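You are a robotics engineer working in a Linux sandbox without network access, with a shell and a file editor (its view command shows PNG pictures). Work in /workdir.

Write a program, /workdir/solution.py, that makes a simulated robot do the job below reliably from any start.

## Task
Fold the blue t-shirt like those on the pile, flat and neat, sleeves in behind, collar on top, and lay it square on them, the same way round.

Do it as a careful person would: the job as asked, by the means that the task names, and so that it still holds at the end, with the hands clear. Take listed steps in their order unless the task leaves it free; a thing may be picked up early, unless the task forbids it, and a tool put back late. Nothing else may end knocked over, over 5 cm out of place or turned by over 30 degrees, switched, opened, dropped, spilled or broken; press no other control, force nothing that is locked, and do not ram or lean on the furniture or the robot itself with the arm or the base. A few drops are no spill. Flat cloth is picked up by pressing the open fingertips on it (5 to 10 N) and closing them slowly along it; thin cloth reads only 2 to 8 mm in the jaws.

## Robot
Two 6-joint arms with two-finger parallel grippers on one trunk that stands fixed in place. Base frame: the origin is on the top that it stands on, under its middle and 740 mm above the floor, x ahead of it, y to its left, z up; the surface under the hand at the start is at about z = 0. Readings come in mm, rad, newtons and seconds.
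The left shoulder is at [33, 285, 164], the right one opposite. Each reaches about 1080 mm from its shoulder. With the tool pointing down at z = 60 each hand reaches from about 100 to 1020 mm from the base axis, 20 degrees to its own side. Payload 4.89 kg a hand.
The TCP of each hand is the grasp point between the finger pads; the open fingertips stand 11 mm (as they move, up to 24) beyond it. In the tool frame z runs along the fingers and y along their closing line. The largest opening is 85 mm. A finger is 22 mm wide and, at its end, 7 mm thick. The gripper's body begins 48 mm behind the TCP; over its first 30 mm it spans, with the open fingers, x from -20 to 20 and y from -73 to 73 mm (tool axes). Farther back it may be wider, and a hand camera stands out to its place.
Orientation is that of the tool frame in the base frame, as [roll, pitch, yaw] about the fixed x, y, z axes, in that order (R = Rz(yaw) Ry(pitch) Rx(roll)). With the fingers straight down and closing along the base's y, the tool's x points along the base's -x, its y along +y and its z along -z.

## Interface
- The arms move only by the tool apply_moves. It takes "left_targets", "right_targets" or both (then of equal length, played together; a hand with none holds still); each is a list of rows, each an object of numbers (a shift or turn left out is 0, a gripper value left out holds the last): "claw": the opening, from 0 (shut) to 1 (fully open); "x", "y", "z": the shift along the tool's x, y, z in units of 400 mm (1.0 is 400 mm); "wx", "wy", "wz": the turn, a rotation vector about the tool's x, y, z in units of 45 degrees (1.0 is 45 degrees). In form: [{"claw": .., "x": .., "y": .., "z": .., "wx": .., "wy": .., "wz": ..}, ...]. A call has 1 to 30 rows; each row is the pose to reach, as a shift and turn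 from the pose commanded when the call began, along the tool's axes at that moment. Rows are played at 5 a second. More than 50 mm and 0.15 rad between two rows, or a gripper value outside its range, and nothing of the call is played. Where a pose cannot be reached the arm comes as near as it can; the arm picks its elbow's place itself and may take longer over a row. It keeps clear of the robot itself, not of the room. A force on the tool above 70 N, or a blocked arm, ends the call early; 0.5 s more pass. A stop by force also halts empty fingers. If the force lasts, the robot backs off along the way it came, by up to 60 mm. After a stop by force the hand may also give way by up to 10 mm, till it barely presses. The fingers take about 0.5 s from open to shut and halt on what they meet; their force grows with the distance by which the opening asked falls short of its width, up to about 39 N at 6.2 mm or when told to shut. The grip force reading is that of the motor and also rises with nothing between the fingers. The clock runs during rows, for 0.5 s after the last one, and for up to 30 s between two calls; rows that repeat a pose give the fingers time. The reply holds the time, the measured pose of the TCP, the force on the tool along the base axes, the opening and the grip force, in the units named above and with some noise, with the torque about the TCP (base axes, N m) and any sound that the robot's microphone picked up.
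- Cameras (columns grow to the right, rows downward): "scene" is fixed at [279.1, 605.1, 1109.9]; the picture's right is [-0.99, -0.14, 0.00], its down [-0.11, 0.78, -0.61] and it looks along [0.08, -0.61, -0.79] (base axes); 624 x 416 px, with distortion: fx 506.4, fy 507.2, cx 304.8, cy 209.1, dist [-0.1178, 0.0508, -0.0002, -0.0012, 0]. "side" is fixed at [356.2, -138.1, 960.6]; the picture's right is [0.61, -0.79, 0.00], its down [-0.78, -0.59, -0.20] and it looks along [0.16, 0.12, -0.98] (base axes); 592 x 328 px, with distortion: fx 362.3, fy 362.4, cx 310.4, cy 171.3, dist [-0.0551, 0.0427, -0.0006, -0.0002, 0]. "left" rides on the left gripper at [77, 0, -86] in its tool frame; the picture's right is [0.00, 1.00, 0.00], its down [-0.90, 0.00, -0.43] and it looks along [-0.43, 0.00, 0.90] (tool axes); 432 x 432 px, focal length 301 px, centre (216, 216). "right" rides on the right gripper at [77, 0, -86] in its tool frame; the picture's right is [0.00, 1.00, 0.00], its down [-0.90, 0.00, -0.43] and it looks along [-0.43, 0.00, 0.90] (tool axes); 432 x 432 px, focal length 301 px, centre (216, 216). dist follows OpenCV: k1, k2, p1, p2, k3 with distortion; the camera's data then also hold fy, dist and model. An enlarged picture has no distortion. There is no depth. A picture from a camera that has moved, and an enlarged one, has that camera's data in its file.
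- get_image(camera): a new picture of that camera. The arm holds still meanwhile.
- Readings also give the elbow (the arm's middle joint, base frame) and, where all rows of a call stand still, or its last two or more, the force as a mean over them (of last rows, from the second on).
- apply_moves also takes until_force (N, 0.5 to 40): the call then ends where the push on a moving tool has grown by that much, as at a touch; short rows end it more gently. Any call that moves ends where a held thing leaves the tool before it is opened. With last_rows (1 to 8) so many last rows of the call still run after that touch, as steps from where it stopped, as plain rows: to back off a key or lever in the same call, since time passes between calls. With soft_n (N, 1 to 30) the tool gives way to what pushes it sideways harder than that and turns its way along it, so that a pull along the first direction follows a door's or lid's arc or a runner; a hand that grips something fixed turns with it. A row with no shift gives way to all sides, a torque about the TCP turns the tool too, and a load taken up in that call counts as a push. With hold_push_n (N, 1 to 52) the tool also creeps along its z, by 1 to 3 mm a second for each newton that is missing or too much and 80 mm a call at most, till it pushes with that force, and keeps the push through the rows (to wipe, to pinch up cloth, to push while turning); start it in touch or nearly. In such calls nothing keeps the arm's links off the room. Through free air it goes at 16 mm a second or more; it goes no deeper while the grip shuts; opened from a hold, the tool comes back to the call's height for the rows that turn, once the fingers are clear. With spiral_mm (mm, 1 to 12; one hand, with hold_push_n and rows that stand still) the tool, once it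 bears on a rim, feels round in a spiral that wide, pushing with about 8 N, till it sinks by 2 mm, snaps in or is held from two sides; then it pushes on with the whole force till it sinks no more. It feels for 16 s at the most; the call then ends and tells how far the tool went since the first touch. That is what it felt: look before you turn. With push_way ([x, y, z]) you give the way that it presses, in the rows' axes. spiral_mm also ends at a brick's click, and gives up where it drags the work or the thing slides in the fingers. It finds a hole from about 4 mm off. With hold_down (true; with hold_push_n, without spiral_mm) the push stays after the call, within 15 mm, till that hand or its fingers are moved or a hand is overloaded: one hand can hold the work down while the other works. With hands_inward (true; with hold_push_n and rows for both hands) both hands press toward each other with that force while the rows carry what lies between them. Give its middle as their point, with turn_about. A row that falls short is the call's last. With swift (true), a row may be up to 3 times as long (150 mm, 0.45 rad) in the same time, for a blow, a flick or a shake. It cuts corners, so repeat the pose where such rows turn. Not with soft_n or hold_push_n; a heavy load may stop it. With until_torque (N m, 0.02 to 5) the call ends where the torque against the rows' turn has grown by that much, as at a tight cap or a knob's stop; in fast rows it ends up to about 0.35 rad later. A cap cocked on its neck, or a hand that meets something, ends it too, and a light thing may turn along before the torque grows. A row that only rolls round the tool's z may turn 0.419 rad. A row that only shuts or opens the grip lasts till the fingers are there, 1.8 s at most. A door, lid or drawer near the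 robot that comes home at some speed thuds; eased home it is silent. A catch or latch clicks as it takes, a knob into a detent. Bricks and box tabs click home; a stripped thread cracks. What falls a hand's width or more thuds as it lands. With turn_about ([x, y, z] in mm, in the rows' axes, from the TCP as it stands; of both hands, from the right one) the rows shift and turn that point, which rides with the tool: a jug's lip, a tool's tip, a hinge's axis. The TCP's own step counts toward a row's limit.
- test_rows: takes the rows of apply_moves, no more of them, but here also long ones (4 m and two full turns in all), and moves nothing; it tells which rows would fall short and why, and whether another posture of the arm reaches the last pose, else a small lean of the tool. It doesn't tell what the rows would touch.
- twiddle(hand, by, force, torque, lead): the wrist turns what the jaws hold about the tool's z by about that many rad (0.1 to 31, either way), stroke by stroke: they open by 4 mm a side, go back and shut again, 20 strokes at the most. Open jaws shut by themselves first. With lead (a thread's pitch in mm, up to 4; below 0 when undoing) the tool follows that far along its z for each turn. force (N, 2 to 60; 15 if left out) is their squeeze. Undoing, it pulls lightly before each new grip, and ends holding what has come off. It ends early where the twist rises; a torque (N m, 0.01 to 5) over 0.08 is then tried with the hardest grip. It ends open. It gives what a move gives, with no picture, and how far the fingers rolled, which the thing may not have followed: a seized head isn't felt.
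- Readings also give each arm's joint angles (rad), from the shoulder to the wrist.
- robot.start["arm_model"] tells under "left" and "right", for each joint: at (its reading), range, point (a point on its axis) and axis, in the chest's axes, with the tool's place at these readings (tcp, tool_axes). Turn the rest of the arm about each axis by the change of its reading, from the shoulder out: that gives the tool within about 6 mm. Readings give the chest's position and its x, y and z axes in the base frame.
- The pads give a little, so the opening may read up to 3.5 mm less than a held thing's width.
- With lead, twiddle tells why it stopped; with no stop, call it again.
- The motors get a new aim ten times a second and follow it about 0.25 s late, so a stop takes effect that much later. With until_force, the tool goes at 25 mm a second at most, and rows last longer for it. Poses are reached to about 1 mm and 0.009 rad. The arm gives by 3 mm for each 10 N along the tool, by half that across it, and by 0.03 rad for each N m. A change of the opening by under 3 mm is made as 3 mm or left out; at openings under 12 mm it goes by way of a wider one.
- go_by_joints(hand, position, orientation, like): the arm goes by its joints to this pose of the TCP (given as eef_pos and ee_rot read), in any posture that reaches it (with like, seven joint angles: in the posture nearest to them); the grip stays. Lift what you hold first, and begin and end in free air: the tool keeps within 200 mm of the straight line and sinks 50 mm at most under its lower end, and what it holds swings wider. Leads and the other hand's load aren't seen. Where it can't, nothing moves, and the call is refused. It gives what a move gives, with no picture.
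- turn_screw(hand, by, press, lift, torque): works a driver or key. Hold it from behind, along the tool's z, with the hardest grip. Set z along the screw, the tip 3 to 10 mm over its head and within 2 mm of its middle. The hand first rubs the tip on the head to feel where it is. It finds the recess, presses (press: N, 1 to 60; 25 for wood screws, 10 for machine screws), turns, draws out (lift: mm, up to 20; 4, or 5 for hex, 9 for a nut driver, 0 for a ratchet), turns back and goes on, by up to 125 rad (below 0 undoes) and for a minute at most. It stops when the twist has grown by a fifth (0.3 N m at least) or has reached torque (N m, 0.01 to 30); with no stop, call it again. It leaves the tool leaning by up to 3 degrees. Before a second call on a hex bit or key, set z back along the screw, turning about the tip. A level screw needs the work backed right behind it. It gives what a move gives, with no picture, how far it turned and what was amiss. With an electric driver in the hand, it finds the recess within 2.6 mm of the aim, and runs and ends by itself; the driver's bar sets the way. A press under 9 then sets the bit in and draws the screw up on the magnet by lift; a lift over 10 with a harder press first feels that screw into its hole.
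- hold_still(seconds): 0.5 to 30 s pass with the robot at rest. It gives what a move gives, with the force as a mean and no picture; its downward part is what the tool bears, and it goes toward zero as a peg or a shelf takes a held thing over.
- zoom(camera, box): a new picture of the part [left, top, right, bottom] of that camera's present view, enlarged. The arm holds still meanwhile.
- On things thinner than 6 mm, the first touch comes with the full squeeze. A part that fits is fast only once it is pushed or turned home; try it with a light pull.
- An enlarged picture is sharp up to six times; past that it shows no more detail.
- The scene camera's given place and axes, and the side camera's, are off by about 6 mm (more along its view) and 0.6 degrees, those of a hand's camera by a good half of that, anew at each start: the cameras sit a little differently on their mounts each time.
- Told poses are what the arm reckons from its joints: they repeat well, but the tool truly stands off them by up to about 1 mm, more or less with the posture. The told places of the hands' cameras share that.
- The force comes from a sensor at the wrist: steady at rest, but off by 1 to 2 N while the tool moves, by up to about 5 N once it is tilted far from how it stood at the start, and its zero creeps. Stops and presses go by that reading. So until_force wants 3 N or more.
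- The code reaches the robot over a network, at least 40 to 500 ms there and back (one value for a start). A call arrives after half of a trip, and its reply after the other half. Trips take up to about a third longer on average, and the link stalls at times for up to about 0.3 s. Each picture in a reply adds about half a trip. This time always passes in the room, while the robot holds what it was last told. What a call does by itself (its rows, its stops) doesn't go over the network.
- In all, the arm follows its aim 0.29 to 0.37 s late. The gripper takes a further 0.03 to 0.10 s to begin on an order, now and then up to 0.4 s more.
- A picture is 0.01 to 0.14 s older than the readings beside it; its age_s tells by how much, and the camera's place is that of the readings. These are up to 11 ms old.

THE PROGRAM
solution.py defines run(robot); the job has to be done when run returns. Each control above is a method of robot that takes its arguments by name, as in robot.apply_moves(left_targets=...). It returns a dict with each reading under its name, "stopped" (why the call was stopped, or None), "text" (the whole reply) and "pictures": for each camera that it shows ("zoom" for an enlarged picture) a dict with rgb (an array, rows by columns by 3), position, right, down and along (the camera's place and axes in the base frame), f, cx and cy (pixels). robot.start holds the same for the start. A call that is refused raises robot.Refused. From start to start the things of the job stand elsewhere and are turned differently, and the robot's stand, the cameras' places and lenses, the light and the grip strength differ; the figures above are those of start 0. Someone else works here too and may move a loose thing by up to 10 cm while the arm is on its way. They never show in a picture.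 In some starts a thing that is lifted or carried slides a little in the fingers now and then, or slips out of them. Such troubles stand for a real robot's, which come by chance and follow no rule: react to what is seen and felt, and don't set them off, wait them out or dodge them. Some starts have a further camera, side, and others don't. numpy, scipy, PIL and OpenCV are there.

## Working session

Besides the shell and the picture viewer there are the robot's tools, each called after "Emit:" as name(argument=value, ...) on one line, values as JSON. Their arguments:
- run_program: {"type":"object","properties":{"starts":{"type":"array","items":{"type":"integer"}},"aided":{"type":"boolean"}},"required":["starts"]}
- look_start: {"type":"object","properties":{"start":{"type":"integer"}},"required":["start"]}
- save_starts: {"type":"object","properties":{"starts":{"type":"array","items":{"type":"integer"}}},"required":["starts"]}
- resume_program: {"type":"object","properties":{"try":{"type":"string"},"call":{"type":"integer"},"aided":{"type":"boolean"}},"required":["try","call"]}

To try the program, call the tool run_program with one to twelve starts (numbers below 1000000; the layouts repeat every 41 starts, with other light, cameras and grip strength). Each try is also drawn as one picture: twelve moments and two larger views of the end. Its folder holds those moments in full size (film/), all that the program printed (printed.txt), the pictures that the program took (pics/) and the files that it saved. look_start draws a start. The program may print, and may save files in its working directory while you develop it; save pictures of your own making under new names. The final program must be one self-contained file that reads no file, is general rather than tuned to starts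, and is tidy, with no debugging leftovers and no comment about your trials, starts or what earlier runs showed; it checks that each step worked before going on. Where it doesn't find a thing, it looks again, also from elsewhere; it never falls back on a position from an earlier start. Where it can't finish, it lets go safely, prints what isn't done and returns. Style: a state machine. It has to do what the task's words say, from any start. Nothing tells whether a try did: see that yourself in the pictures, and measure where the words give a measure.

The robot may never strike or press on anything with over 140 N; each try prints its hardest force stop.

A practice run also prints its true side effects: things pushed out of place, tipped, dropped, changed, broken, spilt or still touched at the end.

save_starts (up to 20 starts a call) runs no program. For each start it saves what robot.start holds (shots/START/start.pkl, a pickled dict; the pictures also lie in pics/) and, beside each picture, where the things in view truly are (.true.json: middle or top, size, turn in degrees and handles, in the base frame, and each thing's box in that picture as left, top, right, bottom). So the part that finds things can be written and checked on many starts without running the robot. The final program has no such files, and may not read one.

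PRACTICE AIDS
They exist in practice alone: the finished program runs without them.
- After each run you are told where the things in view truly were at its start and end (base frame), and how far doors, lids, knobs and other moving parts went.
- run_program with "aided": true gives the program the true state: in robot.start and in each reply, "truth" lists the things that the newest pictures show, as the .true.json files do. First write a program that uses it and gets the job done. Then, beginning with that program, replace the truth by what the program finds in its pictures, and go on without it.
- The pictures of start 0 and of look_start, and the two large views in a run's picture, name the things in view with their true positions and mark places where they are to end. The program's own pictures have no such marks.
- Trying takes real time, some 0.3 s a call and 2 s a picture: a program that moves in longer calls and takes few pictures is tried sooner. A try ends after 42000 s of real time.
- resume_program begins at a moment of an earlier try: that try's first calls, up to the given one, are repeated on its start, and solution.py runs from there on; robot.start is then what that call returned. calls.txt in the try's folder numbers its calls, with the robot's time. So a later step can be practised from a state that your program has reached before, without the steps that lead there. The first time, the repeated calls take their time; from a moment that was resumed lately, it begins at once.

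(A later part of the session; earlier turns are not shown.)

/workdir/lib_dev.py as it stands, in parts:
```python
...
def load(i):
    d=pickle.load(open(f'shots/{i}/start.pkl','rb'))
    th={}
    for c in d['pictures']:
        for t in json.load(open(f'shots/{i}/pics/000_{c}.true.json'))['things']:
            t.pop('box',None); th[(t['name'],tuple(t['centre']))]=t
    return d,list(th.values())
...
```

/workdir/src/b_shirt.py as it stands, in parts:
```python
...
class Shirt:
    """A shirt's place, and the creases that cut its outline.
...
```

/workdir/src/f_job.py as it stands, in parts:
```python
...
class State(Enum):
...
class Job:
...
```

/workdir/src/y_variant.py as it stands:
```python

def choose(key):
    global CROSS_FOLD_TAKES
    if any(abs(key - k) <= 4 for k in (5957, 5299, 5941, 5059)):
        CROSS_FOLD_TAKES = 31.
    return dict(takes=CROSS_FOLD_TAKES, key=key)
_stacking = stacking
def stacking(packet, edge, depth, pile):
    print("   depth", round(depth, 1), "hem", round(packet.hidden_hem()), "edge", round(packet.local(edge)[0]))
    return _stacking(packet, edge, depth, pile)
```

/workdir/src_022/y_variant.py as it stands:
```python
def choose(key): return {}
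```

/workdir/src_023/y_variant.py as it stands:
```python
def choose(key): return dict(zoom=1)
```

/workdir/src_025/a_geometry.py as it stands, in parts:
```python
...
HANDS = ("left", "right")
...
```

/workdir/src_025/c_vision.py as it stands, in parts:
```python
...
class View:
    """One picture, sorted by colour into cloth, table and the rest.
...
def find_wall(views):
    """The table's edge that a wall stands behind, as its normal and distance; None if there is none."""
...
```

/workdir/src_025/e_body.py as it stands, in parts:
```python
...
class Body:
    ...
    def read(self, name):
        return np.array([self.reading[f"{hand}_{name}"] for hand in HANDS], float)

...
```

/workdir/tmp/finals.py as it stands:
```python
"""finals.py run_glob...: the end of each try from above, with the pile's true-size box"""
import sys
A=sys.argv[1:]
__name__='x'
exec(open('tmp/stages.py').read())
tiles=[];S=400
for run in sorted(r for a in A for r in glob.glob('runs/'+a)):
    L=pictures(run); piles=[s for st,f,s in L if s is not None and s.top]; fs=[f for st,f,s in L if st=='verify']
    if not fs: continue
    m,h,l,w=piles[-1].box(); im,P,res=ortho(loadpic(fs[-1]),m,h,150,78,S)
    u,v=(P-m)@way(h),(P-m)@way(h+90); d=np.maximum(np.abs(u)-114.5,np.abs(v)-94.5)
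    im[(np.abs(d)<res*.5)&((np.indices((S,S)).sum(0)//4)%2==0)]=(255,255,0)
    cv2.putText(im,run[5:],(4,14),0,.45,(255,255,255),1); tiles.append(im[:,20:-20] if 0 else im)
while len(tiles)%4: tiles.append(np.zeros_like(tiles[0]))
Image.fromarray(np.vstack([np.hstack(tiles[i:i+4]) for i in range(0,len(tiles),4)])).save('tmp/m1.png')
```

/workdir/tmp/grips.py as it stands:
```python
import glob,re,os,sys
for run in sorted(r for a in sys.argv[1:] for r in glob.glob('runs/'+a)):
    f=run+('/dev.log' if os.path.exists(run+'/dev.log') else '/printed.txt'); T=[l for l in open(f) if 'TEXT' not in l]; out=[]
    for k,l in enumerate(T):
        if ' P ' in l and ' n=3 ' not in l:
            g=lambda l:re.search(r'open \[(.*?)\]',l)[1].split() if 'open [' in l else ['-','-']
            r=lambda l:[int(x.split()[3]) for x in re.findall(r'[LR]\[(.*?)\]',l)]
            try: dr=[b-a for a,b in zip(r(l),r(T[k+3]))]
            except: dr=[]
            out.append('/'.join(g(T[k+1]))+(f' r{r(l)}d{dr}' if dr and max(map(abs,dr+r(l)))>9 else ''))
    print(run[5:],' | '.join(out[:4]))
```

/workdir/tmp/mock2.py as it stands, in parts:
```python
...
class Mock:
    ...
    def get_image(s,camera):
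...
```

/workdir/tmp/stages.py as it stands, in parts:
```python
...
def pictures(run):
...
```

Emit:
run_program(starts=[299,303,300,307,357,359,362,364,366,368,335,347], aided=true)

```text
start 299: the program ran to its end; ended at 193 s after 100 calls; force stops 0; side effects: none; picture: runs/026_start299/film.png
truly, at the start (base frame, mm): blue t-shirt middle [378.0, 16.0, 2.0], its own corners (two of the hem, then the upper outer ends) [[551.0, -210.0, 2.0], [219.0, -221.0, 2.0], [122.0, 123.0, 3.0], [626.0, 139.0, 3.0]], the middle of its top edge [371.0, 219.0, 2.0], 100% lying open; folded blue t-shirt middle [345.0, -403.0, 52.0], turned -77.0 degrees; folded blue t-shirt middle [350.0, -393.0, 31.0], turned -76.0 degrees; folded blue t-shirt middle [347.0, -399.0, 10.0], turned -78.0 degrees
truly, at the end (base frame, mm): blue t-shirt middle [335.0, -406.0, 75.0], its own corners (two of the hem, then the upper outer ends) [[415.0, -347.0, 80.0], [427.0, -414.0, 75.0], [362.0, -398.0, 68.0], [371.0, -434.0, 85.0]], the middle of its top edge [438.0, -385.0, 64.0], 28% lying open; folded blue t-shirt middle [348.0, -402.0, 52.0], turned -77.0 degrees; folded blue t-shirt middle [353.0, -393.0, 31.0], turned -76.0 degrees; folded blue t-shirt middle [349.0, -399.0, 10.0], turned -78.0 degrees
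The shirt lies folded on the pile.

start 303: the program ran to its end; ended at 190 s after 100 calls; force stops 0; side effects: none; picture: runs/026_start303/film.png
truly, at the start (base frame, mm): blue t-shirt middle [369.0, 39.0, 2.0], its own corners (two of the hem, then the upper outer ends) [[523.0, -201.0, 2.0], [191.0, -183.0, 2.0], [124.0, 167.0, 3.0], [628.0, 140.0, 3.0]], the middle of its top edge [380.0, 242.0, 2.0], 100% lying open; folded blue t-shirt middle [371.0, -436.0, 52.0], turned -76.0 degrees; folded blue t-shirt middle [377.0, -426.0, 31.0], turned -75.0 degrees; folded blue t-shirt middle [373.0, -432.0, 10.0], turned -78.0 degrees
truly, at the end (base frame, mm): blue t-shirt middle [363.0, -438.0, 75.0], its own corners (two of the hem, then the upper outer ends) [[444.0, -385.0, 75.0], [446.0, -446.0, 69.0], [383.0, -507.0, 72.0], [397.0, -466.0, 88.0]], the middle of its top edge [473.0, -411.0, 64.0], 28% lying open; folded blue t-shirt middle [374.0, -435.0, 52.0], turned -76.0 degrees; folded blue t-shirt middle [379.0, -425.0, 31.0], turned -75.0 degrees; folded blue t-shirt middle [376.0, -431.0, 10.0], turned -78.0 degrees
The shirt lies folded on the pile.

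start 300: the program ran to its end; ended at 189 s after 100 calls; force stops 0; side effects: none; picture: runs/026_start300/film.png
truly, at the start (base frame, mm): blue t-shirt middle [378.0, 52.0, 2.0], its own corners (two of the hem, then the upper outer ends) [[574.0, -156.0, 2.0], [243.0, -199.0, 2.0], [113.0, 133.0, 3.0], [613.0, 199.0, 3.0]], the middle of its top edge [352.0, 253.0, 2.0], 100% lying open; folded blue t-shirt middle [332.0, -403.0, 52.0], turned -78.0 degrees; folded blue t-shirt middle [338.0, -393.0, 31.0], turned -77.0 degrees; folded blue t-shirt middle [334.0, -399.0, 10.0], turned -80.0 degrees
truly, at the end (base frame, mm): blue t-shirt middle [322.0, -406.0, 75.0], its own corners (two of the hem, then the upper outer ends) [[407.0, -347.0, 78.0], [401.0, -415.0, 75.0], [332.0, -467.0, 71.0], [354.0, -443.0, 86.0]], the middle of its top edge [426.0, -385.0, 64.0], 28% lying open; folded blue t-shirt middle [335.0, -403.0, 52.0], turned -78.0 degrees; folded blue t-shirt middle [341.0, -392.0, 31.0], turned -77.0 degrees; folded blue t-shirt middle [337.0, -399.0, 10.0], turned -80.0 degrees
The shirt lies folded on the pile.

start 307: the program ran to its end; ended at 189 s after 100 calls; force stops 0; side effects: none; picture: runs/026_start307/film.png
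truly, at the start (base frame, mm): blue t-shirt middle [417.0, 29.0, 2.0], its own corners (two of the hem, then the upper outer ends) [[593.0, -195.0, 2.0], [260.0, -210.0, 2.0], [160.0, 133.0, 3.0], [664.0, 155.0, 3.0]], the middle of its top edge [408.0, 232.0, 2.0], 100% lying open; folded blue t-shirt middle [388.0, -408.0, 52.0], turned -74.0 degrees; folded blue t-shirt middle [393.0, -400.0, 31.0], turned -73.0 degrees; folded blue t-shirt middle [389.0, -406.0, 10.0], turned -76.0 degrees
truly, at the end (base frame, mm): blue t-shirt middle [380.0, -404.0, 75.0], its own corners (two of the hem, then the upper outer ends) [[459.0, -357.0, 75.0], [465.0, -407.0, 71.0], [409.0, -446.0, 71.0], [409.0, -445.0, 84.0]], the middle of its top edge [481.0, -384.0, 66.0], 26% lying open; folded blue t-shirt middle [391.0, -406.0, 52.0], turned -75.0 degrees; folded blue t-shirt middle [396.0, -398.0, 31.0], turned -73.0 degrees; folded blue t-shirt middle [392.0, -404.0, 10.0], turned -76.0 degrees
The shirt lies folded on the pile.

start 357: the program ran to its end; ended at 223 s after 100 calls; force stops 0; side effects: none; picture: runs/026_start357/film.png
truly, at the start (base frame, mm): blue t-shirt middle [381.0, 28.0, 2.0], its own corners (two of the hem, then the upper outer ends) [[550.0, -202.0, 2.0], [217.0, -205.0, 2.0], [127.0, 140.0, 3.0], [632.0, 146.0, 3.0]], the middle of its top edge [379.0, 231.0, 2.0], 100% lying open; folded blue t-shirt middle [382.0, -406.0, 52.0], turned -95.0 degrees; folded blue t-shirt middle [388.0, -404.0, 31.0], turned -94.0 degrees; folded blue t-shirt middle [381.0, -412.0, 10.0], turned -97.0 degrees
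truly, at the end (base frame, mm): blue t-shirt middle [373.0, -405.0, 75.0], its own corners (two of the hem, then the upper outer ends) [[465.0, -377.0, 77.0], [455.0, -438.0, 74.0], [375.0, -442.0, 78.0], [398.0, -455.0, 77.0]], the middle of its top edge [479.0, -416.0, 64.0], 27% lying open; folded blue t-shirt middle [386.0, -406.0, 52.0], turned -95.0 degrees; folded blue t-shirt middle [392.0, -405.0, 31.0], turned -94.0 degrees; folded blue t-shirt middle [386.0, -413.0, 10.0], turned -96.0 degrees
The shirt lies folded on the pile.

start 359: the program ran to its end; ended at 210 s after 100 calls; force stops 0; side effects: none; picture: runs/026_start359/film.png
truly, at the start (base frame, mm): blue t-shirt middle [350.0, 55.0, 2.0], its own corners (two of the hem, then the upper outer ends) [[529.0, -167.0, 2.0], [196.0, -185.0, 2.0], [91.0, 156.0, 3.0], [595.0, 184.0, 3.0]], the middle of its top edge [338.0, 258.0, 2.0], 100% lying open; folded blue t-shirt middle [345.0, -412.0, 52.0], turned -71.0 degrees; folded blue t-shirt middle [349.0, -407.0, 31.0], turned -70.0 degrees; folded blue t-shirt middle [346.0, -412.0, 10.0], turned -73.0 degrees
truly, at the end (base frame, mm): blue t-shirt middle [337.0, -416.0, 75.0], its own corners (two of the hem, then the upper outer ends) [[417.0, -354.0, 76.0], [428.0, -412.0, 74.0], [370.0, -464.0, 71.0], [375.0, -450.0, 83.0]], the middle of its top edge [437.0, -381.0, 64.0], 27% lying open; folded blue t-shirt middle [349.0, -411.0, 52.0], turned -71.0 degrees; folded blue t-shirt middle [353.0, -406.0, 31.0], turned -70.0 degrees; folded blue t-shirt middle [350.0, -411.0, 10.0], turned -73.0 degrees
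The shirt lies folded on the pile.

start 362: the program ran to its end; ended at 191 s after 97 calls; force stops 0; side effects: none; picture: runs/026_start362/film.png
truly, at the start (base frame, mm): blue t-shirt middle [465.0, 8.0, 2.0], its own corners (two of the hem, then the upper outer ends) [[689.0, -170.0, 2.0], [368.0, -260.0, 2.0], [191.0, 50.0, 3.0], [677.0, 187.0, 3.0]], the middle of its top edge [410.0, 203.0, 2.0], 100% lying open; folded blue t-shirt middle [351.0, -429.0, 52.0], turned -77.0 degrees; folded blue t-shirt middle [357.0, -420.0, 31.0], turned -76.0 degrees; folded blue t-shirt middle [353.0, -425.0, 10.0], turned -78.0 degrees
truly, at the end (base frame, mm): blue t-shirt middle [341.0, -436.0, 75.0], its own corners (two of the hem, then the upper outer ends) [[426.0, -373.0, 75.0], [440.0, -440.0, 78.0], [359.0, -440.0, 67.0], [374.0, -477.0, 80.0]], the middle of its top edge [440.0, -399.0, 64.0], 27% lying open; folded blue t-shirt middle [355.0, -428.0, 52.0], turned -77.0 degrees; folded blue t-shirt middle [360.0, -419.0, 31.0], turned -76.0 degrees; folded blue t-shirt middle [356.0, -425.0, 10.0], turned -78.0 degrees
The shirt lies folded on the pile.

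start 364: the program ran to its end; ended at 239 s after 99 calls; force stops 0; side effects: none; picture: runs/026_start364/film.png
truly, at the start (base frame, mm): blue t-shirt middle [412.0, 40.0, 2.0], its own corners (two of the hem, then the upper outer ends) [[567.0, -199.0, 2.0], [235.0, -183.0, 2.0], [166.0, 167.0, 3.0], [670.0, 142.0, 3.0]], the middle of its top edge [422.0, 243.0, 2.0], 100% lying open; folded blue t-shirt middle [355.0, -414.0, 52.0], turned -115.0 degrees; folded blue t-shirt middle [360.0, -409.0, 31.0], turned -114.0 degrees; folded blue t-shirt middle [352.0, -411.0, 10.0], turned -117.0 degrees
truly, at the end (base frame, mm): blue t-shirt middle [342.0, -412.0, 75.0], its own corners (two of the hem, then the upper outer ends) [[441.0, -413.0, 77.0], [410.0, -475.0, 75.0], [326.0, -469.0, 72.0], [341.0, -467.0, 85.0]], the middle of its top edge [446.0, -454.0, 64.0], 28% lying open; folded blue t-shirt middle [356.0, -415.0, 52.0], turned -115.0 degrees; folded blue t-shirt middle [361.0, -410.0, 31.0], turned -114.0 degrees; folded blue t-shirt middle [353.0, -412.0, 10.0], turned -117.0 degrees
The shirt lies folded on the pile.

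start 366: the program ran to its end; ended at 202 s after 102 calls; force stops 0; side effects: none; picture: runs/026_start366/film.png
truly, at the start (base frame, mm): blue t-shirt middle [366.0, 33.0, 2.0], its own corners (two of the hem, then the upper outer ends) [[534.0, -197.0, 2.0], [201.0, -200.0, 2.0], [113.0, 146.0, 3.0], [618.0, 150.0, 3.0]], the middle of its top edge [365.0, 236.0, 2.0], 100% lying open; folded blue t-shirt middle [343.0, -431.0, 52.0], turned -81.0 degrees; folded blue t-shirt middle [350.0, -420.0, 31.0], turned -80.0 degrees; folded blue t-shirt middle [345.0, -427.0, 10.0], turned -83.0 degrees
truly, at the end (base frame, mm): blue t-shirt middle [336.0, -435.0, 75.0], its own corners (two of the hem, then the upper outer ends) [[418.0, -382.0, 76.0], [427.0, -450.0, 79.0], [362.0, -424.0, 67.0], [376.0, -476.0, 80.0]], the middle of its top edge [437.0, -416.0, 65.0], 27% lying open; folded blue t-shirt middle [347.0, -431.0, 52.0], turned -81.0 degrees; folded blue t-shirt middle [353.0, -420.0, 31.0], turned -80.0 degrees; folded blue t-shirt middle [349.0, -427.0, 10.0], turned -83.0 degrees
The shirt lies folded on the pile.

start 368: the program ran to its end; ended at 180 s after 100 calls; force stops 0; side effects: none; picture: runs/026_start368/film.png
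truly, at the start (base frame, mm): blue t-shirt middle [394.0, 20.0, 2.0], its own corners (two of the hem, then the upper outer ends) [[559.0, -213.0, 2.0], [226.0, -210.0, 2.0], [143.0, 137.0, 3.0], [647.0, 133.0, 3.0]], the middle of its top edge [395.0, 223.0, 2.0], 100% lying open; folded blue t-shirt middle [405.0, -456.0, 52.0], turned -94.0 degrees; folded blue t-shirt middle [410.0, -454.0, 31.0], turned -93.0 degrees; folded blue t-shirt middle [404.0, -462.0, 10.0], turned -96.0 degrees
truly, at the end (base frame, mm): blue t-shirt middle [397.0, -459.0, 75.0], its own corners (two of the hem, then the upper outer ends) [[490.0, -424.0, 76.0], [480.0, -498.0, 72.0], [398.0, -489.0, 78.0], [428.0, -505.0, 85.0]], the middle of its top edge [504.0, -470.0, 64.0], 28% lying open; folded blue t-shirt middle [410.0, -456.0, 52.0], turned -94.0 degrees; folded blue t-shirt middle [415.0, -454.0, 31.0], turned -93.0 degrees; folded blue t-shirt middle [409.0, -462.0, 10.0], turned -95.0 degrees
The shirt lies folded on the pile.

start 335: the program ran to its end; ended at 238 s after 105 calls; force stops 0; side effects: none; picture: runs/026_start335/film.png
truly, at the start (base frame, mm): blue t-shirt middle [322.0, 30.0, 2.0], its own corners (two of the hem, then the upper outer ends) [[376.0, -250.0, 2.0], [74.0, -111.0, 2.0], [141.0, 240.0, 3.0], [599.0, 28.0, 3.0]], the middle of its top edge [407.0, 214.0, 2.0], 100% lying open
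truly, at the end (base frame, mm): blue t-shirt middle [-79.0, -211.0, 75.0], its own corners (two of the hem, then the upper outer ends) [[-12.0, -293.0, 74.0], [-72.0, -314.0, 81.0], [-130.0, -242.0, 72.0], [-109.0, -244.0, 87.0]], the middle of its top edge [-38.0, -303.0, 64.0], 27% lying open; folded blue t-shirt middle [-77.0, -219.0, 52.0], turned -161.0 degrees; folded blue t-shirt middle [-70.0, -218.0, 31.0], turned -160.0 degrees; folded blue t-shirt middle [-77.0, -214.0, 10.0], turned -162.0 degrees
The shirt lies folded on the pile.

start 347: the program ran to its end; ended at 242 s after 97 calls; force stops 0; side effects: none; picture: runs/026_start347/film.png
truly, at the start (base frame, mm): blue t-shirt middle [349.0, -19.0, 2.0], its own corners (two of the hem, then the upper outer ends) [[292.0, -299.0, 2.0], [66.0, -54.0, 2.0], [262.0, 244.0, 3.0], [605.0, -126.0, 3.0]], the middle of its top edge [498.0, 119.0, 2.0], 100% lying open
truly, at the end (base frame, mm): blue t-shirt middle [-67.0, -208.0, 75.0], its own corners (two of the hem, then the upper outer ends) [[15.0, -264.0, 74.0], [-53.0, -304.0, 76.0], [-40.0, -205.0, 67.0], [-105.0, -249.0, 81.0]], the middle of its top edge [-14.0, -304.0, 64.0], 27% lying open; folded blue t-shirt middle [-62.0, -218.0, 52.0], turned -150.0 degrees; folded blue t-shirt middle [-60.0, -222.0, 31.0], turned -149.0 degrees; folded blue t-shirt middle [-67.0, -219.0, 10.0], turned -152.0 degrees
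The shirt lies folded on the pile.
```

```bash
cd /workdir && export OMP_NUM_THREADS=1 && cp -r src src_026 && for r in runs/026_*; do echo $r $(grep -h "VARIANT\|depth" $r/dev.log); done; python3 tmp/grips.py '026_*'; python3 tmp/checks.py '026_*'; python3 tmp/hem.py '026_*'; python3 tmp/finals.py '026_*'
```

```text
runs/026_start299 VARIANT {'takes': 31.0, 'key': 5953} depth 41.0 hem 428 edge 439
runs/026_start300 VARIANT {'takes': 22.0, 'key': 5936} depth 41.0 hem 424 edge 439
runs/026_start303 VARIANT {'takes': 31.0, 'key': 5295} depth 41.0 hem 429 edge 443
runs/026_start307 VARIANT {'takes': 31.0, 'key': 5056} depth 44.1 hem 420 edge 439
runs/026_start335 VARIANT {'takes': 22.0, 'key': 6137} depth 41.0 hem 430 edge 439
runs/026_start347 VARIANT {'takes': 22.0, 'key': 5251} depth 55.4 hem 410 edge 441
runs/026_start357 VARIANT {'takes': 22.0, 'key': 5363} depth 42.6 hem 424 edge 442
runs/026_start359 VARIANT {'takes': 22.0, 'key': 5739} depth 41.0 hem 424 edge 437
runs/026_start362 VARIANT {'takes': 22.0, 'key': 5352} depth 48.9 hem 413 edge 437
runs/026_start364 VARIANT {'takes': 22.0, 'key': 5754} depth 46.7 hem 413 edge 434
runs/026_start366 VARIANT {'takes': 22.0, 'key': 5821} depth 43.3 hem 421 edge 439
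runs/026_start368 VARIANT {'takes': 22.0, 'key': 5067} depth 41.0 hem 425 edge 438
026_start299 3.1/4.7 | 4./4.7 | 3.7/3.7 | 5.9/6.8
026_start300 4./4.8 | 4./5.2 | 2.8/6.4 | 6.4/7.2
026_start303 4./4.8 | 4./4. | 3.6/4. r[-10, -2]d[2, 6] | 6.8/7.2
026_start307 3.9/4.7 | 3.6/4.7 | 3.6/4.7 | 6.5/6.8
026_start335 4./4.8 | 4./4. | 6.4/3.6 | 7.2/8.1 r[-16, -12]d[5, -5]
026_start347 2.4/4.9 | 2.8/4.9 | 3.8/2.4 | 6.3/6.6 r[13, 0]d[0, 0]
026_start357 4./4.8 | 3.6/4.4 | 2.8/4. | 7.2/6.8
026_start359 2.3/4.4 | 4./4.8 | 4./6. | 6.4/6.8
026_start362 4./4.9 | 3.2/4.9 | 4./4.9 | 6.8/5.9
026_start364 3.5/5.2 | 4./4.8 | 4./4. | 6.8/6.8
026_start366 4./4.7 | 2.9/4.3 | 2.5/4. | 7.6/7.9
026_start368 4./4.7 | 3.6/4. | 2.9/6.5 | 7.6/6.5
026 299 | print 103 m90 2.8 || pile 226x189 over 7 size 221x202 mid -3,-1 print 14
026 300 | print 108 m90 2.4 || pile 226x188 over 6 size 223x196 mid -1,2 print 12
026 303 | print 99 m90 3.9 || pile 226x189 over 9 size 230x199 mid 4,4 print 18
026 307 | print 103 m90 3.1 || pile 226x188 over 15 size 218x203 mid -3,8 print 19
026 335 | print 104 m90 3.4 || pile 225x188 over 7 size 226x198 mid 0,-3 print 10
026 347 | print 101 m90 3.1 || pile 228x194 over 5 size 224x201 mid 7,-0 print 24
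026 357 | print 109 m90 2.3 || pile 226x189 over 4 size 220x196 mid 0,0 print 18
026 359 | print 102 m90 3.5 || pile 224x188 over 5 size 222x198 mid -0,1 print 15
026 362 | print 108 m90 2.5 || pile 226x188 over 13 size 230x201 mid -2,-6 print 7
026 364 | print 111 m90 3.4 || pile 227x190 over 7 size 230x200 mid 1,-2 print 12
026 366 | print 104 m90 2.5 || pile 228x189 over 9 size 222x199 mid -3,-4 print 14
026 368 | print 107 m90 2.3 || pile 227x189 over 5 size 225x197 mid -1,-1 print 16
026_start299   side -1 idx 3 hem u 436 z 11 fold 231 T 26 edge 438 short 2 | side  1 idx 0 hem u 435 z 19 fold 231 T 27 edge 440 short 5
026_start300   side -1 idx 3 hem u 438 z 25 fold 229 T 20 edge 440 short 2 | side  1 idx 0 hem u 433 z 14 fold 230 T 27 edge 438 short 5
026_start303   side -1 idx 2 hem u 446 z 18 fold 235 T 24 edge 445 short -1 | side  1 idx 3 hem u 434 z 16 fold 231 T 28 edge 441 short 7
026_start307   side -1 idx 3 hem u 432 z 25 fold 226 T 20 edge 437 short 5 | side  1 idx 0 hem u 434 z 13 fold 230 T 26 edge 440 short 6
026_start335   side -1 idx 3 hem u 436 z 11 fold 238 T 40 edge 441 short 5 | side  1 idx 0 hem u 438 z 2 fold 232 T 26 edge 438 short -0
026_start347   side -1 idx 3 hem u 436 z 16 fold 222 T 8 edge 439 short 4 | side  1 idx 0 hem u 439 z 20 fold 232 T 25 edge 442 short 4
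026_start357   side -1 idx 3 hem u 442 z 19 fold 235 T 28 edge 443 short 1 | side  1 idx 0 hem u 424 z 2 fold 228 T 32 edge 440 short 16
026_start359   side -1 idx 3 hem u 435 z 18 fold 232 T 29 edge 439 short 4 | side  1 idx 0 hem u 431 z 13 fold 228 T 25 edge 436 short 5
026_start362   side -1 idx 3 hem u 417 z 11 fold 223 T 29 edge 437 short 21 | side  1 idx 0 hem u 436 z 3 fold 236 T 36 edge 436 short 0
026_start364   side -1 idx 3 hem u 430 z 21 fold 223 T 16 edge 432 short 2 | side  1 idx 0 hem u 427 z 2 fold 231 T 35 edge 436 short 9
026_start366   side -1 idx 3 hem u 436 z 13 fold 227 T 18 edge 440 short 4 | side  1 idx 0 hem u 434 z 12 fold 230 T 26 edge 439 short 5
026_start368   side -1 idx 3 hem u 436 z 16 fold 229 T 22 edge 439 short 2 | side  1 idx 0 hem u 435 z 19 fold 229 T 23 edge 439 short 3
[ 7.88887376e-01 -1.18026941e-01  4.31522279e+02] 4.5474549262185455 5.58528402445134 6.464563750985636 25.683517806674747
```

View /workdir/tmp/m1.png

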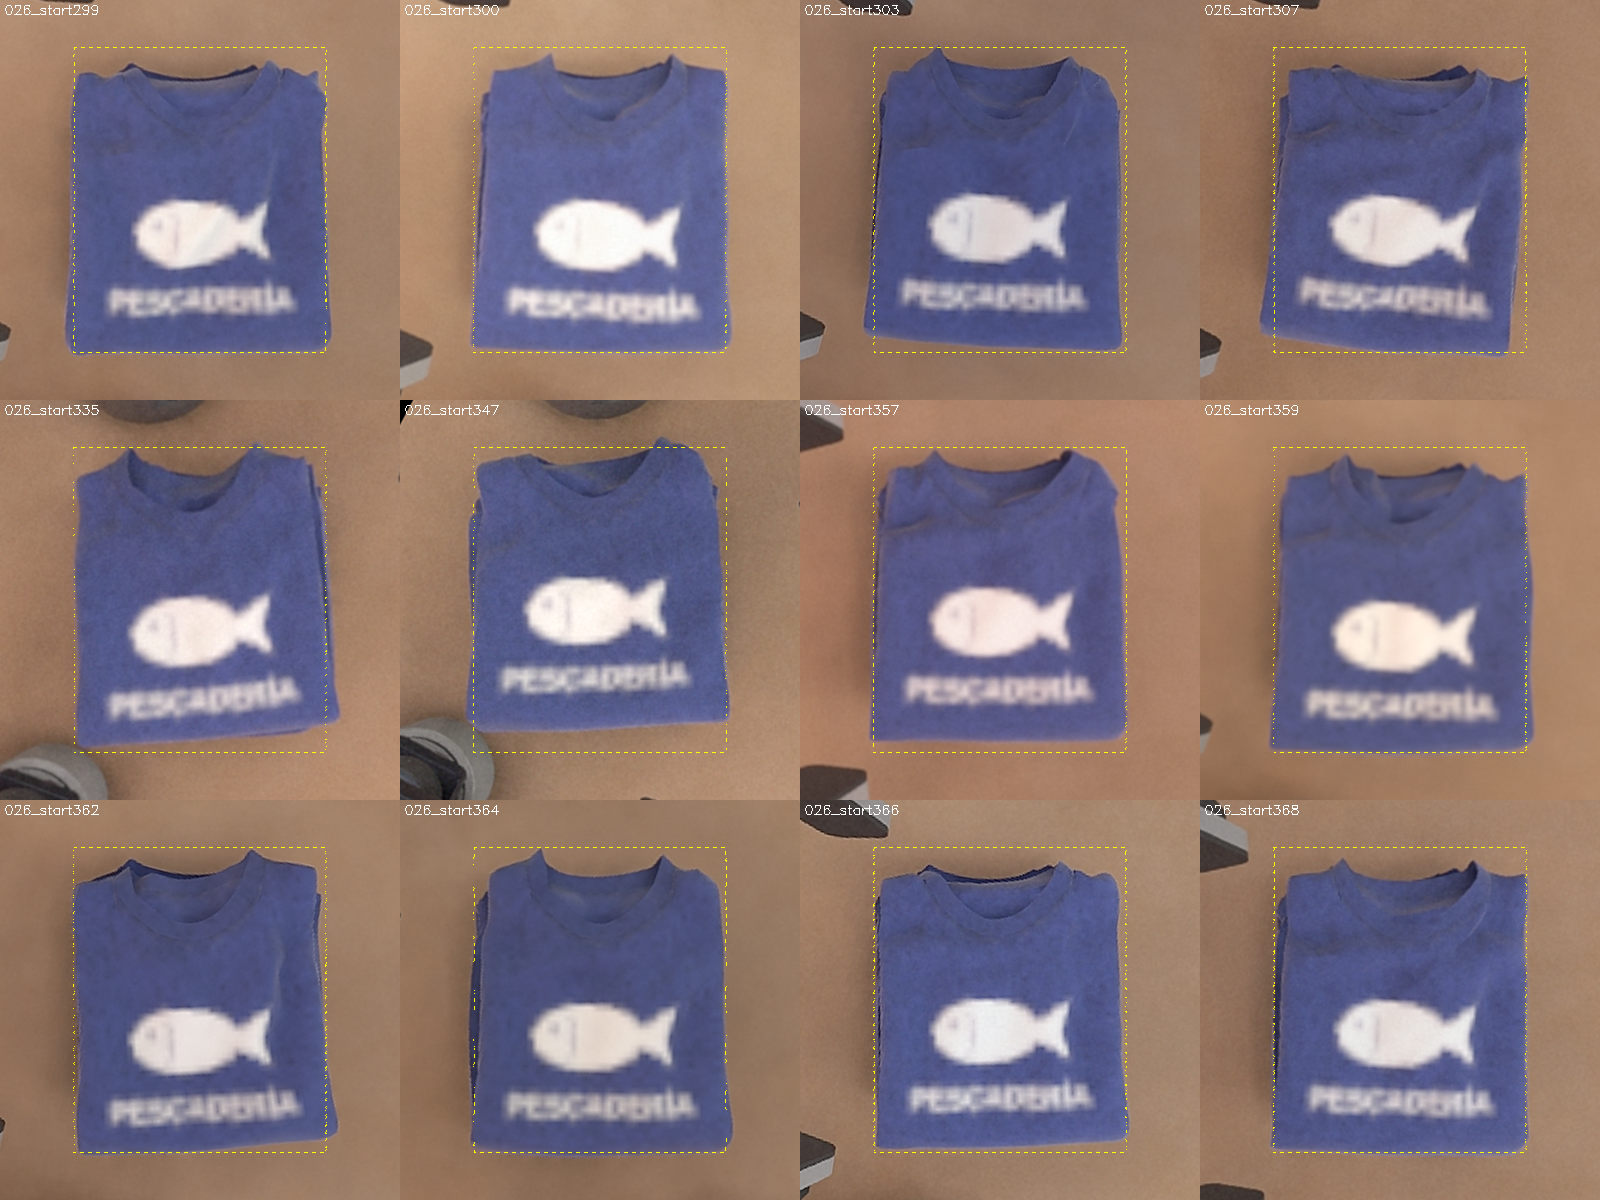

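```bash
cd /workdir && for r in 025 026; do for n in 299 303; do echo "--- $r $n"; grep "pile o" runs/${r}_start$n/dev.log | sed -n 2p;  awk '/== fold_across/{f=1} /== stack/{f=0} f' runs/${r}_start$n/dev.log | grep -v "TEXT\|look\|clash" | cut -c1-190 | sed -n '1,18p'; grep "shirt o" runs/${r}_start$n/dev.log | tail -3; done; done; grep -n "TAKES" runs/025_start299/solution.py runs/026_start299/solution.py
```

```text
--- 025 299
   pile o [  13.3 -472.9] h 12.6 {1: (70, 94), -1: (85, 95), 0: (226, 226)} box [ 344.5 -400.9] 13.5 226x182 top 55.6
== fold_across
   plan cost 31 margin 9 senses [-1  1]
   plan cost 25 margin 10 senses [-1  1]
  [60] t=111.2 w=621 n=20  L[416 141 260  10   0  46] R[ 312 -144  259   -3    0   92] err [ 0.3 -0.7 -0. ][ 0.   0.1 -0.8] open [34.4 33.5] Fz [0.4 0.2]
  [61] t=115.9 w=624 n=20  L[448 199  71  -5   0 -87] R[295 192  72  -6   0  93] err [-0.6  0.2 -0.2][0.4 0.5 0.8] open [34.4 33.5] Fz [0.5 0.2]
  [65] t=117.8 w=631 n=3  L[448 199   7  -6   0 -87] R[295 192   7  -5   0  93] err [-0.5  0.1  0.6][0.5 0.1 0.9] open [34.4 33.5] Fz [0.8 0.8]
  [66] t=119.2 w=649 n=3 P L[449 199   4  -6   0 -87] R[296 192   3  -5   0  93] err [ 0.7  0.1 -2.9][ 0.4  0.3 -4.5] open [34.4 34.1] Fz [6.  4.7]
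  [67] t=126.1 w=796 n=7 P L[449 184   5  -6   0 -87] R[297 178   4  -5   0  93] err [-0.5  0.1 -0.8][ 0.6  0.6 -0.4] open [3.1 6.8] Fz [8.2 7.6]
  [68] t=127.2 w=822 n=2  L[448 211   7  -6  -2 -87] R[294 203   7  -5  -2  93] err [-0.3 -0.1 -3. ][-0.8 -0.9 -3.3] open [2.8 5.9] Fz [0.4 0.8]
  [69] t=132.8 w=941 n=20  L[ 467 -166   61   -5   34  -87] R[ 312 -172   61   -5  -32   93] err [ 0.3  0.3 -1.1][-0.4  0.5 -1.4] open [2.8 4. ] Fz [0.4 0.6]
  [70] t=133.9 w=969 n=2  L[ 467 -174   21   -4   38  -88] R[ 314 -181   22    0  -36   94] err [ 0.2 -0.1 -0.7][ 0.5 -0.8 -0.1] open [2.8 4. ] Fz [1.2 2.2]
  [71] t=137.5 w=1031 n=7  L[ 467 -184   23   -5    8  -88] R[ 313 -191   22   -2   -7   94] err [-0.5  0.1  0.7][-0.6  0.3 -0.6] open [35.3 32.5] Fz [-0.1  0.4]
  [72] t=139.1 w=1051 n=4  L[ 470 -240   21   -4    8  -88] R[ 316 -247   22   -2   -8   94] err [-0.1 -0.5 -0.8][-0.6 -0.6 -0.3] open [35.3 32.5] Fz [0.1 0. ]
  [73] t=141.1 w=1062 n=2  L[ 470 -238   92   -3    8  -87] R[ 317 -246   92   -2   -7   94] err [-0.3  1.  -0.4][ 0.9  0.5 -0.1] open [35.3 32.5] Fz [-0.3 -0.2]
== inspect
  [74] t=144.4 w=1064 n=13  L[401 121 260  -2   4   1] R[ 385 -174  229   12   -4   91] err [0.5 0.6 0.4][ 0.5 -0.3  0.7] open [84.9 85.2] Fz [0.1 0.2]
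  [75] t=147.8 w=1066 n=13  L[331 480 329   0   0  90] R[ 450 -101  248   25    0   90] err [ 1.3  0.  -1. ][-0.3  0.5  0.1] open [84.9 85.2] Fz [ 0.  -0.3]
   shirt o [334.4 218.5] h -82.3 {1: (123, 96), -1: (88, 88), 0: (220, 229)} box [ 386.2 -115.9] -84.2 227x190 top 0.0
   shirt o [ 385.  -220.9] h 90.6 {-1: (90, 93)}
   shirt o [ 390.7 -225.6] h 92.6 {1: (92, 92), -1: (96, 93)}
   shirt o [334.4 218.5] h -82.3 {1: (123, 96), -1: (88, 88), 0: (220, 229)} box [ 386.2 -115.9] -84.2 227x190 top 0.0
--- 025 303
   pile o [  43.1 -515.3] h 14.0 {1: (72, 94), -1: (84, 96), 0: (225, 225)} box [ 372.  -435.2] 14.7 227x183 top 54.3
== fold_across
   plan cost 50 margin 9 senses [-1  1]
   plan cost 30 margin 10 senses [1 1]
  [60] t=108.8 w=612 n=20  L[419 158 260   8   0  46] R[ 317 -132  259   -1    0   89] err [-0.6 -0.3 -0.3][-0.  -0.9 -1.5] open [34.  34.4] Fz [-0.7  0.1]
  [61] t=113.6 w=615 n=20  L[464 211  72  -9   0 -89] R[306 218  73  -3   0  88] err [ 1.1 -0.9  0.5][2.  0.8 1.7] open [34.  34.4] Fz [-0.2 -0.1]
  [65] t=115.6 w=623 n=4  L[463 212   7 -10   0 -90] R[305 218   7  -2   0  87] err [0.9 0.2 0.4][0.1 0.2 0.6] open [34.  34.4] Fz [0.5 1.3]
  [66] t=117.0 w=641 n=3 P L[463 212   4 -10  -1 -90] R[305 218   4  -2   0  87] err [-0.3 -0.4 -3.2][ 0.1  0.1 -3.4] open [34.4 34.8] Fz [8.  3.6]
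  [67] t=124.0 w=764 n=7 P L[464 198   5 -10   0 -90] R[305 203   5  -1   0  88] err [0.  0.4 0. ][ 0.7  0.  -0.6] open [4. 4.] Fz [7.9 7. ]
  [68] t=125.2 w=785 n=2  L[462 188  42  -7   3 -91] R[303 192  41  -3  -4  88] err [-0.7  0.1 -2.6][-0.4 -0.3 -3.4] open [3.6 4. ] Fz [-0.8 -0.2]
  [69] t=129.6 w=867 n=18  L[ 448 -183   63   -8   34  -92] R[ 288 -178   62    0  -33   89] err [0.3 0.2 0.2][-1.2  0.4 -0.6] open [3.6 4. ] Fz [ 1.  -0.8]
  [70] t=130.7 w=895 n=2  L[ 448 -192   22   -8   37  -93] R[ 289 -187   22    6  -36   91] err [-0.  -0.4  0.1][ 0.5 -0.2  0.1] open [3.6 4. ] Fz [ 1.7 -0.1]
  [71] t=133.8 w=947 n=7  L[ 447 -202   23   -8    8  -92] R[ 288 -196   22    1   -7   91] err [0.2 0.  0.6][-0.6  0.4 -0.3] open [35.2 35.2] Fz [ 0.2 -0.3]
  [72] t=135.3 w=969 n=4  L[ 445 -252   22   -7    8  -92] R[ 286 -247   22    1   -7   90] err [ 0.4  0.2 -0.5][-0.   0.1 -0.5] open [35.2 35.2] Fz [-0.3 -0.3]
  [73] t=136.5 w=985 n=2  L[ 445 -252   92   -6    8  -92] R[ 286 -247   93    1   -8   90] err [-0.1 -0.1 -0.2][-0.1 -0.   0.9] open [35.2 35.2] Fz [-0.3 -0.6]
== inspect
  [74] t=140.1 w=992 n=14  L[386 114 261  -3   4  -1] R[ 361 -180  229   13   -4   90] err [-1.1 -0.2  1.3][ 0.4 -0.3 -0.9] open [85.2 85.2] Fz [-0.4 -0.4]
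  [75] t=143.6 w=994 n=14  L[331 480 330   0   0  90] R[ 435 -113  248   26    0   90] err [ 0.8 -0.3  0.2][ 0.5 -0.4  0.1] open [85.2 85.2] Fz [-0.4 -0.2]
   shirt o [339.9 209.7] h -86.9 {1: (140, 99), -1: (82, 79), 0: (215, 225)} box [ 371.9 -125.1] -89.5 232x187 top 0.0
   shirt o [ 360.8 -200.2] h 86.2 {-1: (90, 96)}
   shirt o [ 365.4 -205.8] h 88.1 {1: (93, 90), -1: (96, 100)}
   shirt o [339.9 209.7] h -86.9 {1: (140, 99), -1: (82, 79), 0: (215, 225)} box [ 371.9 -125.1] -89.5 232x187 top 0.0
--- 026 299
   pile o [  15.  -476.9] h 13.2 {1: (66, 96), -1: (88, 95), 0: (227, 226)} box [ 345.8 -401.9] 14.7 226x184 top 56.5
== fold_across
   plan cost 23 margin 9 senses [-1  1]
   plan cost 42 margin 9 senses [-1  1]
  [60] t=110.7 w=539 n=20  L[421 141 260   9   0  46] R[ 315 -144  260   -2    0   91] err [ 0. -0.  0.][1.4 0.4 0.3] open [34.4 34.4] Fz [0.8 0.4]
  [61] t=115.5 w=542 n=20  L[457 199  71  -7   0 -88] R[297 193  74  -4   0  92] err [-0.4  0.2 -0. ][-0.2  0.5  2.7] open [34.4 34.4] Fz [0.7 0.4]
  [65] t=117.6 w=549 n=4  L[457 199   7  -7   0 -88] R[297 193   7  -3   0  92] err [0.2 0.1 0.6][-0.2  0.7  0.1] open [34.4 34.4] Fz [0.9 1.3]
  [66] t=119.0 w=565 n=3 P L[457 199   4  -6   0 -88] R[297 194   3  -3   0  92] err [-0.2  0.  -3.2][ 0.3  0.3 -3.3] open [34.7 34.4] Fz [6.  2.5]
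  [67] t=125.9 w=695 n=7 P L[458 185   5  -7   0 -88] R[298 179   4  -3   0  92] err [-0.1  0.7  0. ][ 0.8 -0.5 -1.1] open [4.3 6.8] Fz [6.1 7.2]
  [68] t=127.6 w=729 n=2  L[457 211   8  -6  -1 -87] R[296 205   7  -5  -1  92] err [-0.4 -0.7 -2. ][-0.4  0.  -2.6] open [3.7 3.7] Fz [1.1 1. ]
  [69] t=132.6 w=806 n=21  L[ 468 -166   62   -6   34  -88] R[ 310 -172   62   -2  -33   93] err [-1.9  0.5 -0.9][ 0.5  0.5 -0.3] open [2.5 3.1] Fz [0.5 0.5]
  [70] t=133.7 w=826 n=2  L[ 471 -174   23   -6   38  -88] R[ 311 -180   22    1  -37   93] err [ 0.2 -0.2  0.6][ 0.5 -0.4  0.3] open [2.5 3.1] Fz [1.3 0.9]
  [71] t=136.6 w=870 n=7  L[ 471 -185   22   -6    8  -88] R[ 311 -190   22   -1   -7   93] err [-0.5 -0.3  0.1][ 0.3  0.4 -0.2] open [34.7 34.7] Fz [0.2 0.5]
  [72] t=138.4 w=890 n=5  L[ 473 -244   21   -5    8  -88] R[ 312 -251   22   -1   -8   93] err [ 0.3  0.3 -0.8][-1.2 -0.  -0.1] open [34.7 34.7] Fz [0.4 0.5]
  [73] t=139.5 w=897 n=2  L[ 474 -245   92   -4    8  -88] R[ 313 -251   92   -1   -8   93] err [ 0.6 -0.1  0.1][ 0.6 -0.3  0.3] open [34.7 34.7] Fz [-0.3  0. ]
== inspect
  [74] t=142.9 w=899 n=13  L[400 118 260  -2   4   1] R[ 383 -176  230   12   -4   91] err [-1.7  0.4  0.2][ 0.6  0.5 -0.8] open [85.2 85.2] Fz [0.3 0.1]
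  [75] t=146.2 w=901 n=13  L[331 479 332   0   0  90] R[ 451 -101  248   26    0   90] err [ 0.5 -0.7  1.5][-0.2  0.4  0.2] open [85.2 85.2] Fz [ 0.  -0.5]
   shirt o [349.2 233.4] h -84.4 {1: (116, 97), -1: (102, 89), 0: (231, 231)} box [ 386.7 -106.1] -84.9 221x192 top 0.0
   shirt o [ 385.8 -221.6] h 90.7 {-1: (93, 94)}
   shirt o [ 389.1 -225.4] h 92.2 {1: (94, 92), -1: (100, 100)}
   shirt o [349.2 233.4] h -84.4 {1: (116, 97), -1: (102, 89), 0: (231, 231)} box [ 386.7 -106.1] -84.9 221x192 top 0.0
--- 026 303
   pile o [  44.7 -517.3] h 14.3 {1: (66, 95), -1: (87, 96), 0: (226, 226)} box [ 373.8 -435.8] 15.7 226x184 top 56.3
== fold_across
   plan cost 49 margin 9 senses [-1  1]
   plan cost 64 margin 10 senses [-1  1]
  [60] t=109.0 w=561 n=20  L[416 160 260   8   0  46] R[ 315 -129  260   -2    0   89] err [-0.2 -0.2  0. ][-0.4 -0.2 -0.1] open [33.6 34. ] Fz [-0.2  0.2]
  [61] t=113.7 w=564 n=20  L[456 214  71  -9   0 -89] R[301 221  72  -4   0  89] err [-0.6 -0.6 -0.5][-0.4  0.1  0.3] open [33.6 34. ] Fz [0.  0.5]
  [65] t=115.6 w=571 n=3  L[456 214   6 -10   0 -89] R[302 221   7  -2   0  88] err [ 0.1 -0.1 -0.1][-0.1 -0.2  0.5] open [33.6 34. ] Fz [0.3 0.4]
  [66] t=116.9 w=588 n=3 P L[456 214   4 -10   0 -89] R[302 221   3  -2   0  88] err [ 0.3  0.  -2.5][ 0.   0.4 -3.8] open [34. 34.] Fz [9.3 6.6]
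  [67] t=123.9 w=697 n=7 P L[456 200   6 -10   0 -89] R[302 207   4  -2   0  89] err [-0.1  0.2  0.1][ 0.8  0.2 -0.2] open [4.  4.4] Fz [7.2 6.7]
  [68] t=125.0 w=717 n=2  L[455 189  41  -7   2 -90] R[301 195  40  -4  -5  89] err [-1.2 -0.4 -3.5][-0.3 -0.6 -4.1] open [3.6 4. ] Fz [-0.4 -0.2]
  [69] t=129.4 w=784 n=18  L[ 448 -181   63   -8   34  -92] R[ 293 -175   62    0  -33   90] err [1.1 0.3 0.8][ 1.   0.4 -0.4] open [3.6 4. ] Fz [ 0.5 -0.9]
  [70] t=130.6 w=804 n=2  L[ 446 -190   22   -8   38  -91] R[ 292 -183   22    4  -36   92] err [-0.7 -0.2  0.2][-0.1 -0.3 -0.1] open [3.6 4. ] Fz [ 1.4 -0.5]
  [71] t=133.4 w=848 n=7  L[ 447 -200   22   -9    8  -92] R[ 292 -194   22    1   -7   91] err [0.5 0.1 0.1][ 0.4 -0.2 -0.4] open [32.4 35.2] Fz [-0.5 -0.3]
  [72] t=135.0 w=865 n=4  L[ 446 -249   22   -7    8  -91] R[ 290 -243   22    1   -8   90] err [ 0.1  0.8 -0.2][-0.6  0.6 -0.5] open [32.4 35.2] Fz [-0.2 -0.1]
  [73] t=136.1 w=868 n=2  L[ 446 -251   92   -6    8  -91] R[ 291 -244   93    0   -8   91] err [ 0.  -0.8 -0.1][ 0.  -0.7  0.7] open [32.4 35.2] Fz [-0.1 -0.6]
== inspect
  [74] t=139.5 w=870 n=13  L[388 115 259  -3   4  -1] R[ 363 -177  230   13   -4   90] err [ 0.5  0.5 -1.4][-0.4  0.7  0.1] open [84.8 85.2] Fz [-1.5 -0.8]
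  [75] t=142.9 w=872 n=13  L[331 480 331   0   0  90] R[ 437 -110  247   25    0   90] err [1.4 0.4 0.6][-0.   0.6 -0.1] open [84.8 85.2] Fz [-0.2  0. ]
   shirt o [381.7 231.8] h -91.9 {1: (92, 96), -1: (109, 90), 0: (235, 231)} box [ 371.3 -110.4] -90.3 219x189 top 0.0
   shirt o [ 363.4 -199.1] h 86.7 {-1: (92, 88)}
   shirt o [ 361.7 -203. ] h 87.6 {1: (89, 93), -1: (105, 93)}
   shirt o [381.7 231.8] h -91.9 {1: (92, 96), -1: (109, 90), 0: (235, 231)} box [ 371.3 -110.4] -90.3 219x189 top 0.0
runs/025_start299/solution.py:792:SIDE_FOLD_TAKES = np.array([22., -3.])
runs/025_start299/solution.py:794:CROSS_FOLD_TAKES = 29.
runs/025_start299/solution.py:872:    ends = shirt.at(SIDE_GRIPS_U, side * (pile.box()[3] - grip_v + SIDE_FOLD_TAKES))
runs/025_start299/solution.py:880:    end_u = 2 * (COLLAR_U - pile.box()[2]) - grip_u - CROSS_FOLD_TAKES
runs/026_start299/solution.py:797:SIDE_FOLD_TAKES = np.array([22., -3.])
runs/026_start299/solution.py:799:CROSS_FOLD_TAKES = 22.
runs/026_start299/solution.py:879:    ends = shirt.at(SIDE_GRIPS_U, side * (pile.box()[3] - grip_v + SIDE_FOLD_TAKES))
runs/026_start299/solution.py:887:    end_u = 2 * (COLLAR_U - pile.box()[2]) - grip_u - CROSS_FOLD_TAKES
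runs/026_start299/solution.py:1338:    global CROSS_FOLD_TAKES
runs/026_start299/solution.py:1340:        CROSS_FOLD_TAKES = 31.
runs/026_start299/solution.py:1341:    return dict(takes=CROSS_FOLD_TAKES, key=key)
```

```bash
cd /workdir && ls exp | head -30; ls runs | grep -v start | head; ls runs | wc -l; grep -l "resum" -r runs/*/calls.txt 2>/dev/null | head -3; sed -n 88,108p runs/025_start303/calls.txt; sed -n 88,108p runs/025_start299/calls.txt; ls runs | sed 's/_.*//' | uniq -c | tr '\n' ' '
```

```text
base.py
cloth.py
e1.py
e10.py
e11.py
e12.py
e2.py
e3.py
e4.py
e5.py
e6.py
e7.py
e8.py
e9.py
kin.py
kin2.py
103
88 163.7 s apply_moves
89 165.1 s apply_moves
90 169.1 s apply_moves
91 173.3 s apply_moves
92 176.4 s hold_still
93 179.3 s apply_moves
94 180.6 s apply_moves
95 182.5 s apply_moves
96 183.7 s apply_moves
97 184.9 s apply_moves
98 189.9 s apply_moves
99 191.0 s hold_still
100 191.1 s get_image
88 167.6 s apply_moves
89 168.7 s apply_moves
90 172.4 s apply_moves
91 175.7 s apply_moves
92 178.8 s hold_still
93 181.8 s apply_moves
94 182.9 s apply_moves
95 184.8 s apply_moves
96 186.0 s apply_moves
97 187.1 s apply_moves
98 192.0 s apply_moves
99 193.1 s hold_still
100 193.2 s get_image
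      1 005       1 006       1 007       1 008       1 009       1 010       1 011       1 012       1 013       1 014       1 015       1 016       1 017       3 018      12 019       3 020      12 021      12 022      12 023      12 024      12 025      12 026 
```

Emit:
save_starts(starts=[299,303])

```text
shots/299: start.pkl, pics/000_scene.true.json, pics/000_right.true.json, pics/000_left.true.json, pics/000_side.true.json
shots/303: start.pkl, pics/000_scene.true.json, pics/000_right.true.json, pics/000_left.true.json, pics/000_side.true.json
```

```bash
cd /workdir && export OMP_NUM_THREADS=1 && cat > tmp/mkresume.py <<'EOF'
import sys,pickle
A=sys.argv[1:]
__name__='x'
exec(open('tmp/stages.py').read())
run=A[0]; n=run.split('start')[1]
d=pickle.load(open(f'shots/{n}/start.pkl','rb'))
wall=find_wall([View(d['pictures'][h]) for h in HANDS])
L=pictures('runs/'+run); pile=[s for st,f,s in L if st=='measure_pile' and s is not None][0]; shirt=[s for st,f,s in L if st=='inspect' and s is not None][-1]
mounts=eval([l for l in open(f'runs/{run}/dev.log') if 'mounts' in l][0].split('mounts ')[1])
sh=lambda s:f"Shirt(np.array({s.origin.tolist()}), {s.heading}, {s.creases}, {s.top})"
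open('tmp/y_resume.py','w').write(f'''
def run(robot):
    robot.start.update(arm_model={json.loads(json.dumps(d['arm_model'],default=lambda a:np.asarray(a).tolist()))!r})
    robot.start["chest position"] = {list(map(float,d['chest position']))}
    robot.start["pictures"] = {{c: robot.get_image(camera=c)["pictures"][c] for c in ("left", "right", "scene")}}
    job = Job(robot)
    job.planner.wall = {"None" if wall is None else f"(np.array({wall[0].tolist()}), {float(wall[1])})"}
    job.body.mounts = {{h: np.array(m) for h, m in {mounts}.items()}}
    job.shirt = {sh(shirt)}
    job.pile = job.planner.pile = {sh(pile)}
    job.run(State.INSPECT)
''')
EOF
python3 tmp/mkresume.py 025_start303 && ./build.sh dev src/y_variant.py tmp/y_resume.py && sed -n 74,78p runs/025_start303/calls.txt
```

```text
1356 solution.py
74 140.1 s apply_moves
75 143.6 s apply_moves
76 144.7 s hold_still
77 144.8 s get_image
78 147.9 s apply_moves
```

Emit:
resume_program(try="025_start303", call=76, aided=true)

```text
start 303: the program ran to its end; ended at 196 s after 29 calls; force stops 0; side effects: none; picture: runs/028_start303/film.png
truly, at the start (base frame, mm): blue t-shirt middle [369.0, 39.0, 2.0], its own corners (two of the hem, then the upper outer ends) [[523.0, -201.0, 2.0], [191.0, -183.0, 2.0], [124.0, 167.0, 3.0], [628.0, 140.0, 3.0]], the middle of its top edge [380.0, 242.0, 2.0], 100% lying open; folded blue t-shirt middle [371.0, -436.0, 52.0], turned -76.0 degrees; folded blue t-shirt middle [377.0, -426.0, 31.0], turned -75.0 degrees; folded blue t-shirt middle [373.0, -432.0, 10.0], turned -78.0 degrees
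truly, at the end (base frame, mm): blue t-shirt middle [364.0, -443.0, 77.0], its own corners (two of the hem, then the upper outer ends) [[425.0, -390.0, 77.0], [431.0, -446.0, 79.0], [381.0, -503.0, 73.0], [392.0, -455.0, 82.0]], the middle of its top edge [431.0, -430.0, 64.0], 25% lying open; folded blue t-shirt middle [375.0, -435.0, 52.0], turned -76.0 degrees; folded blue t-shirt middle [380.0, -426.0, 31.0], turned -75.0 degrees; folded blue t-shirt middle [376.0, -431.0, 10.0], turned -78.0 degrees
The shirt lies folded on the pile.
```

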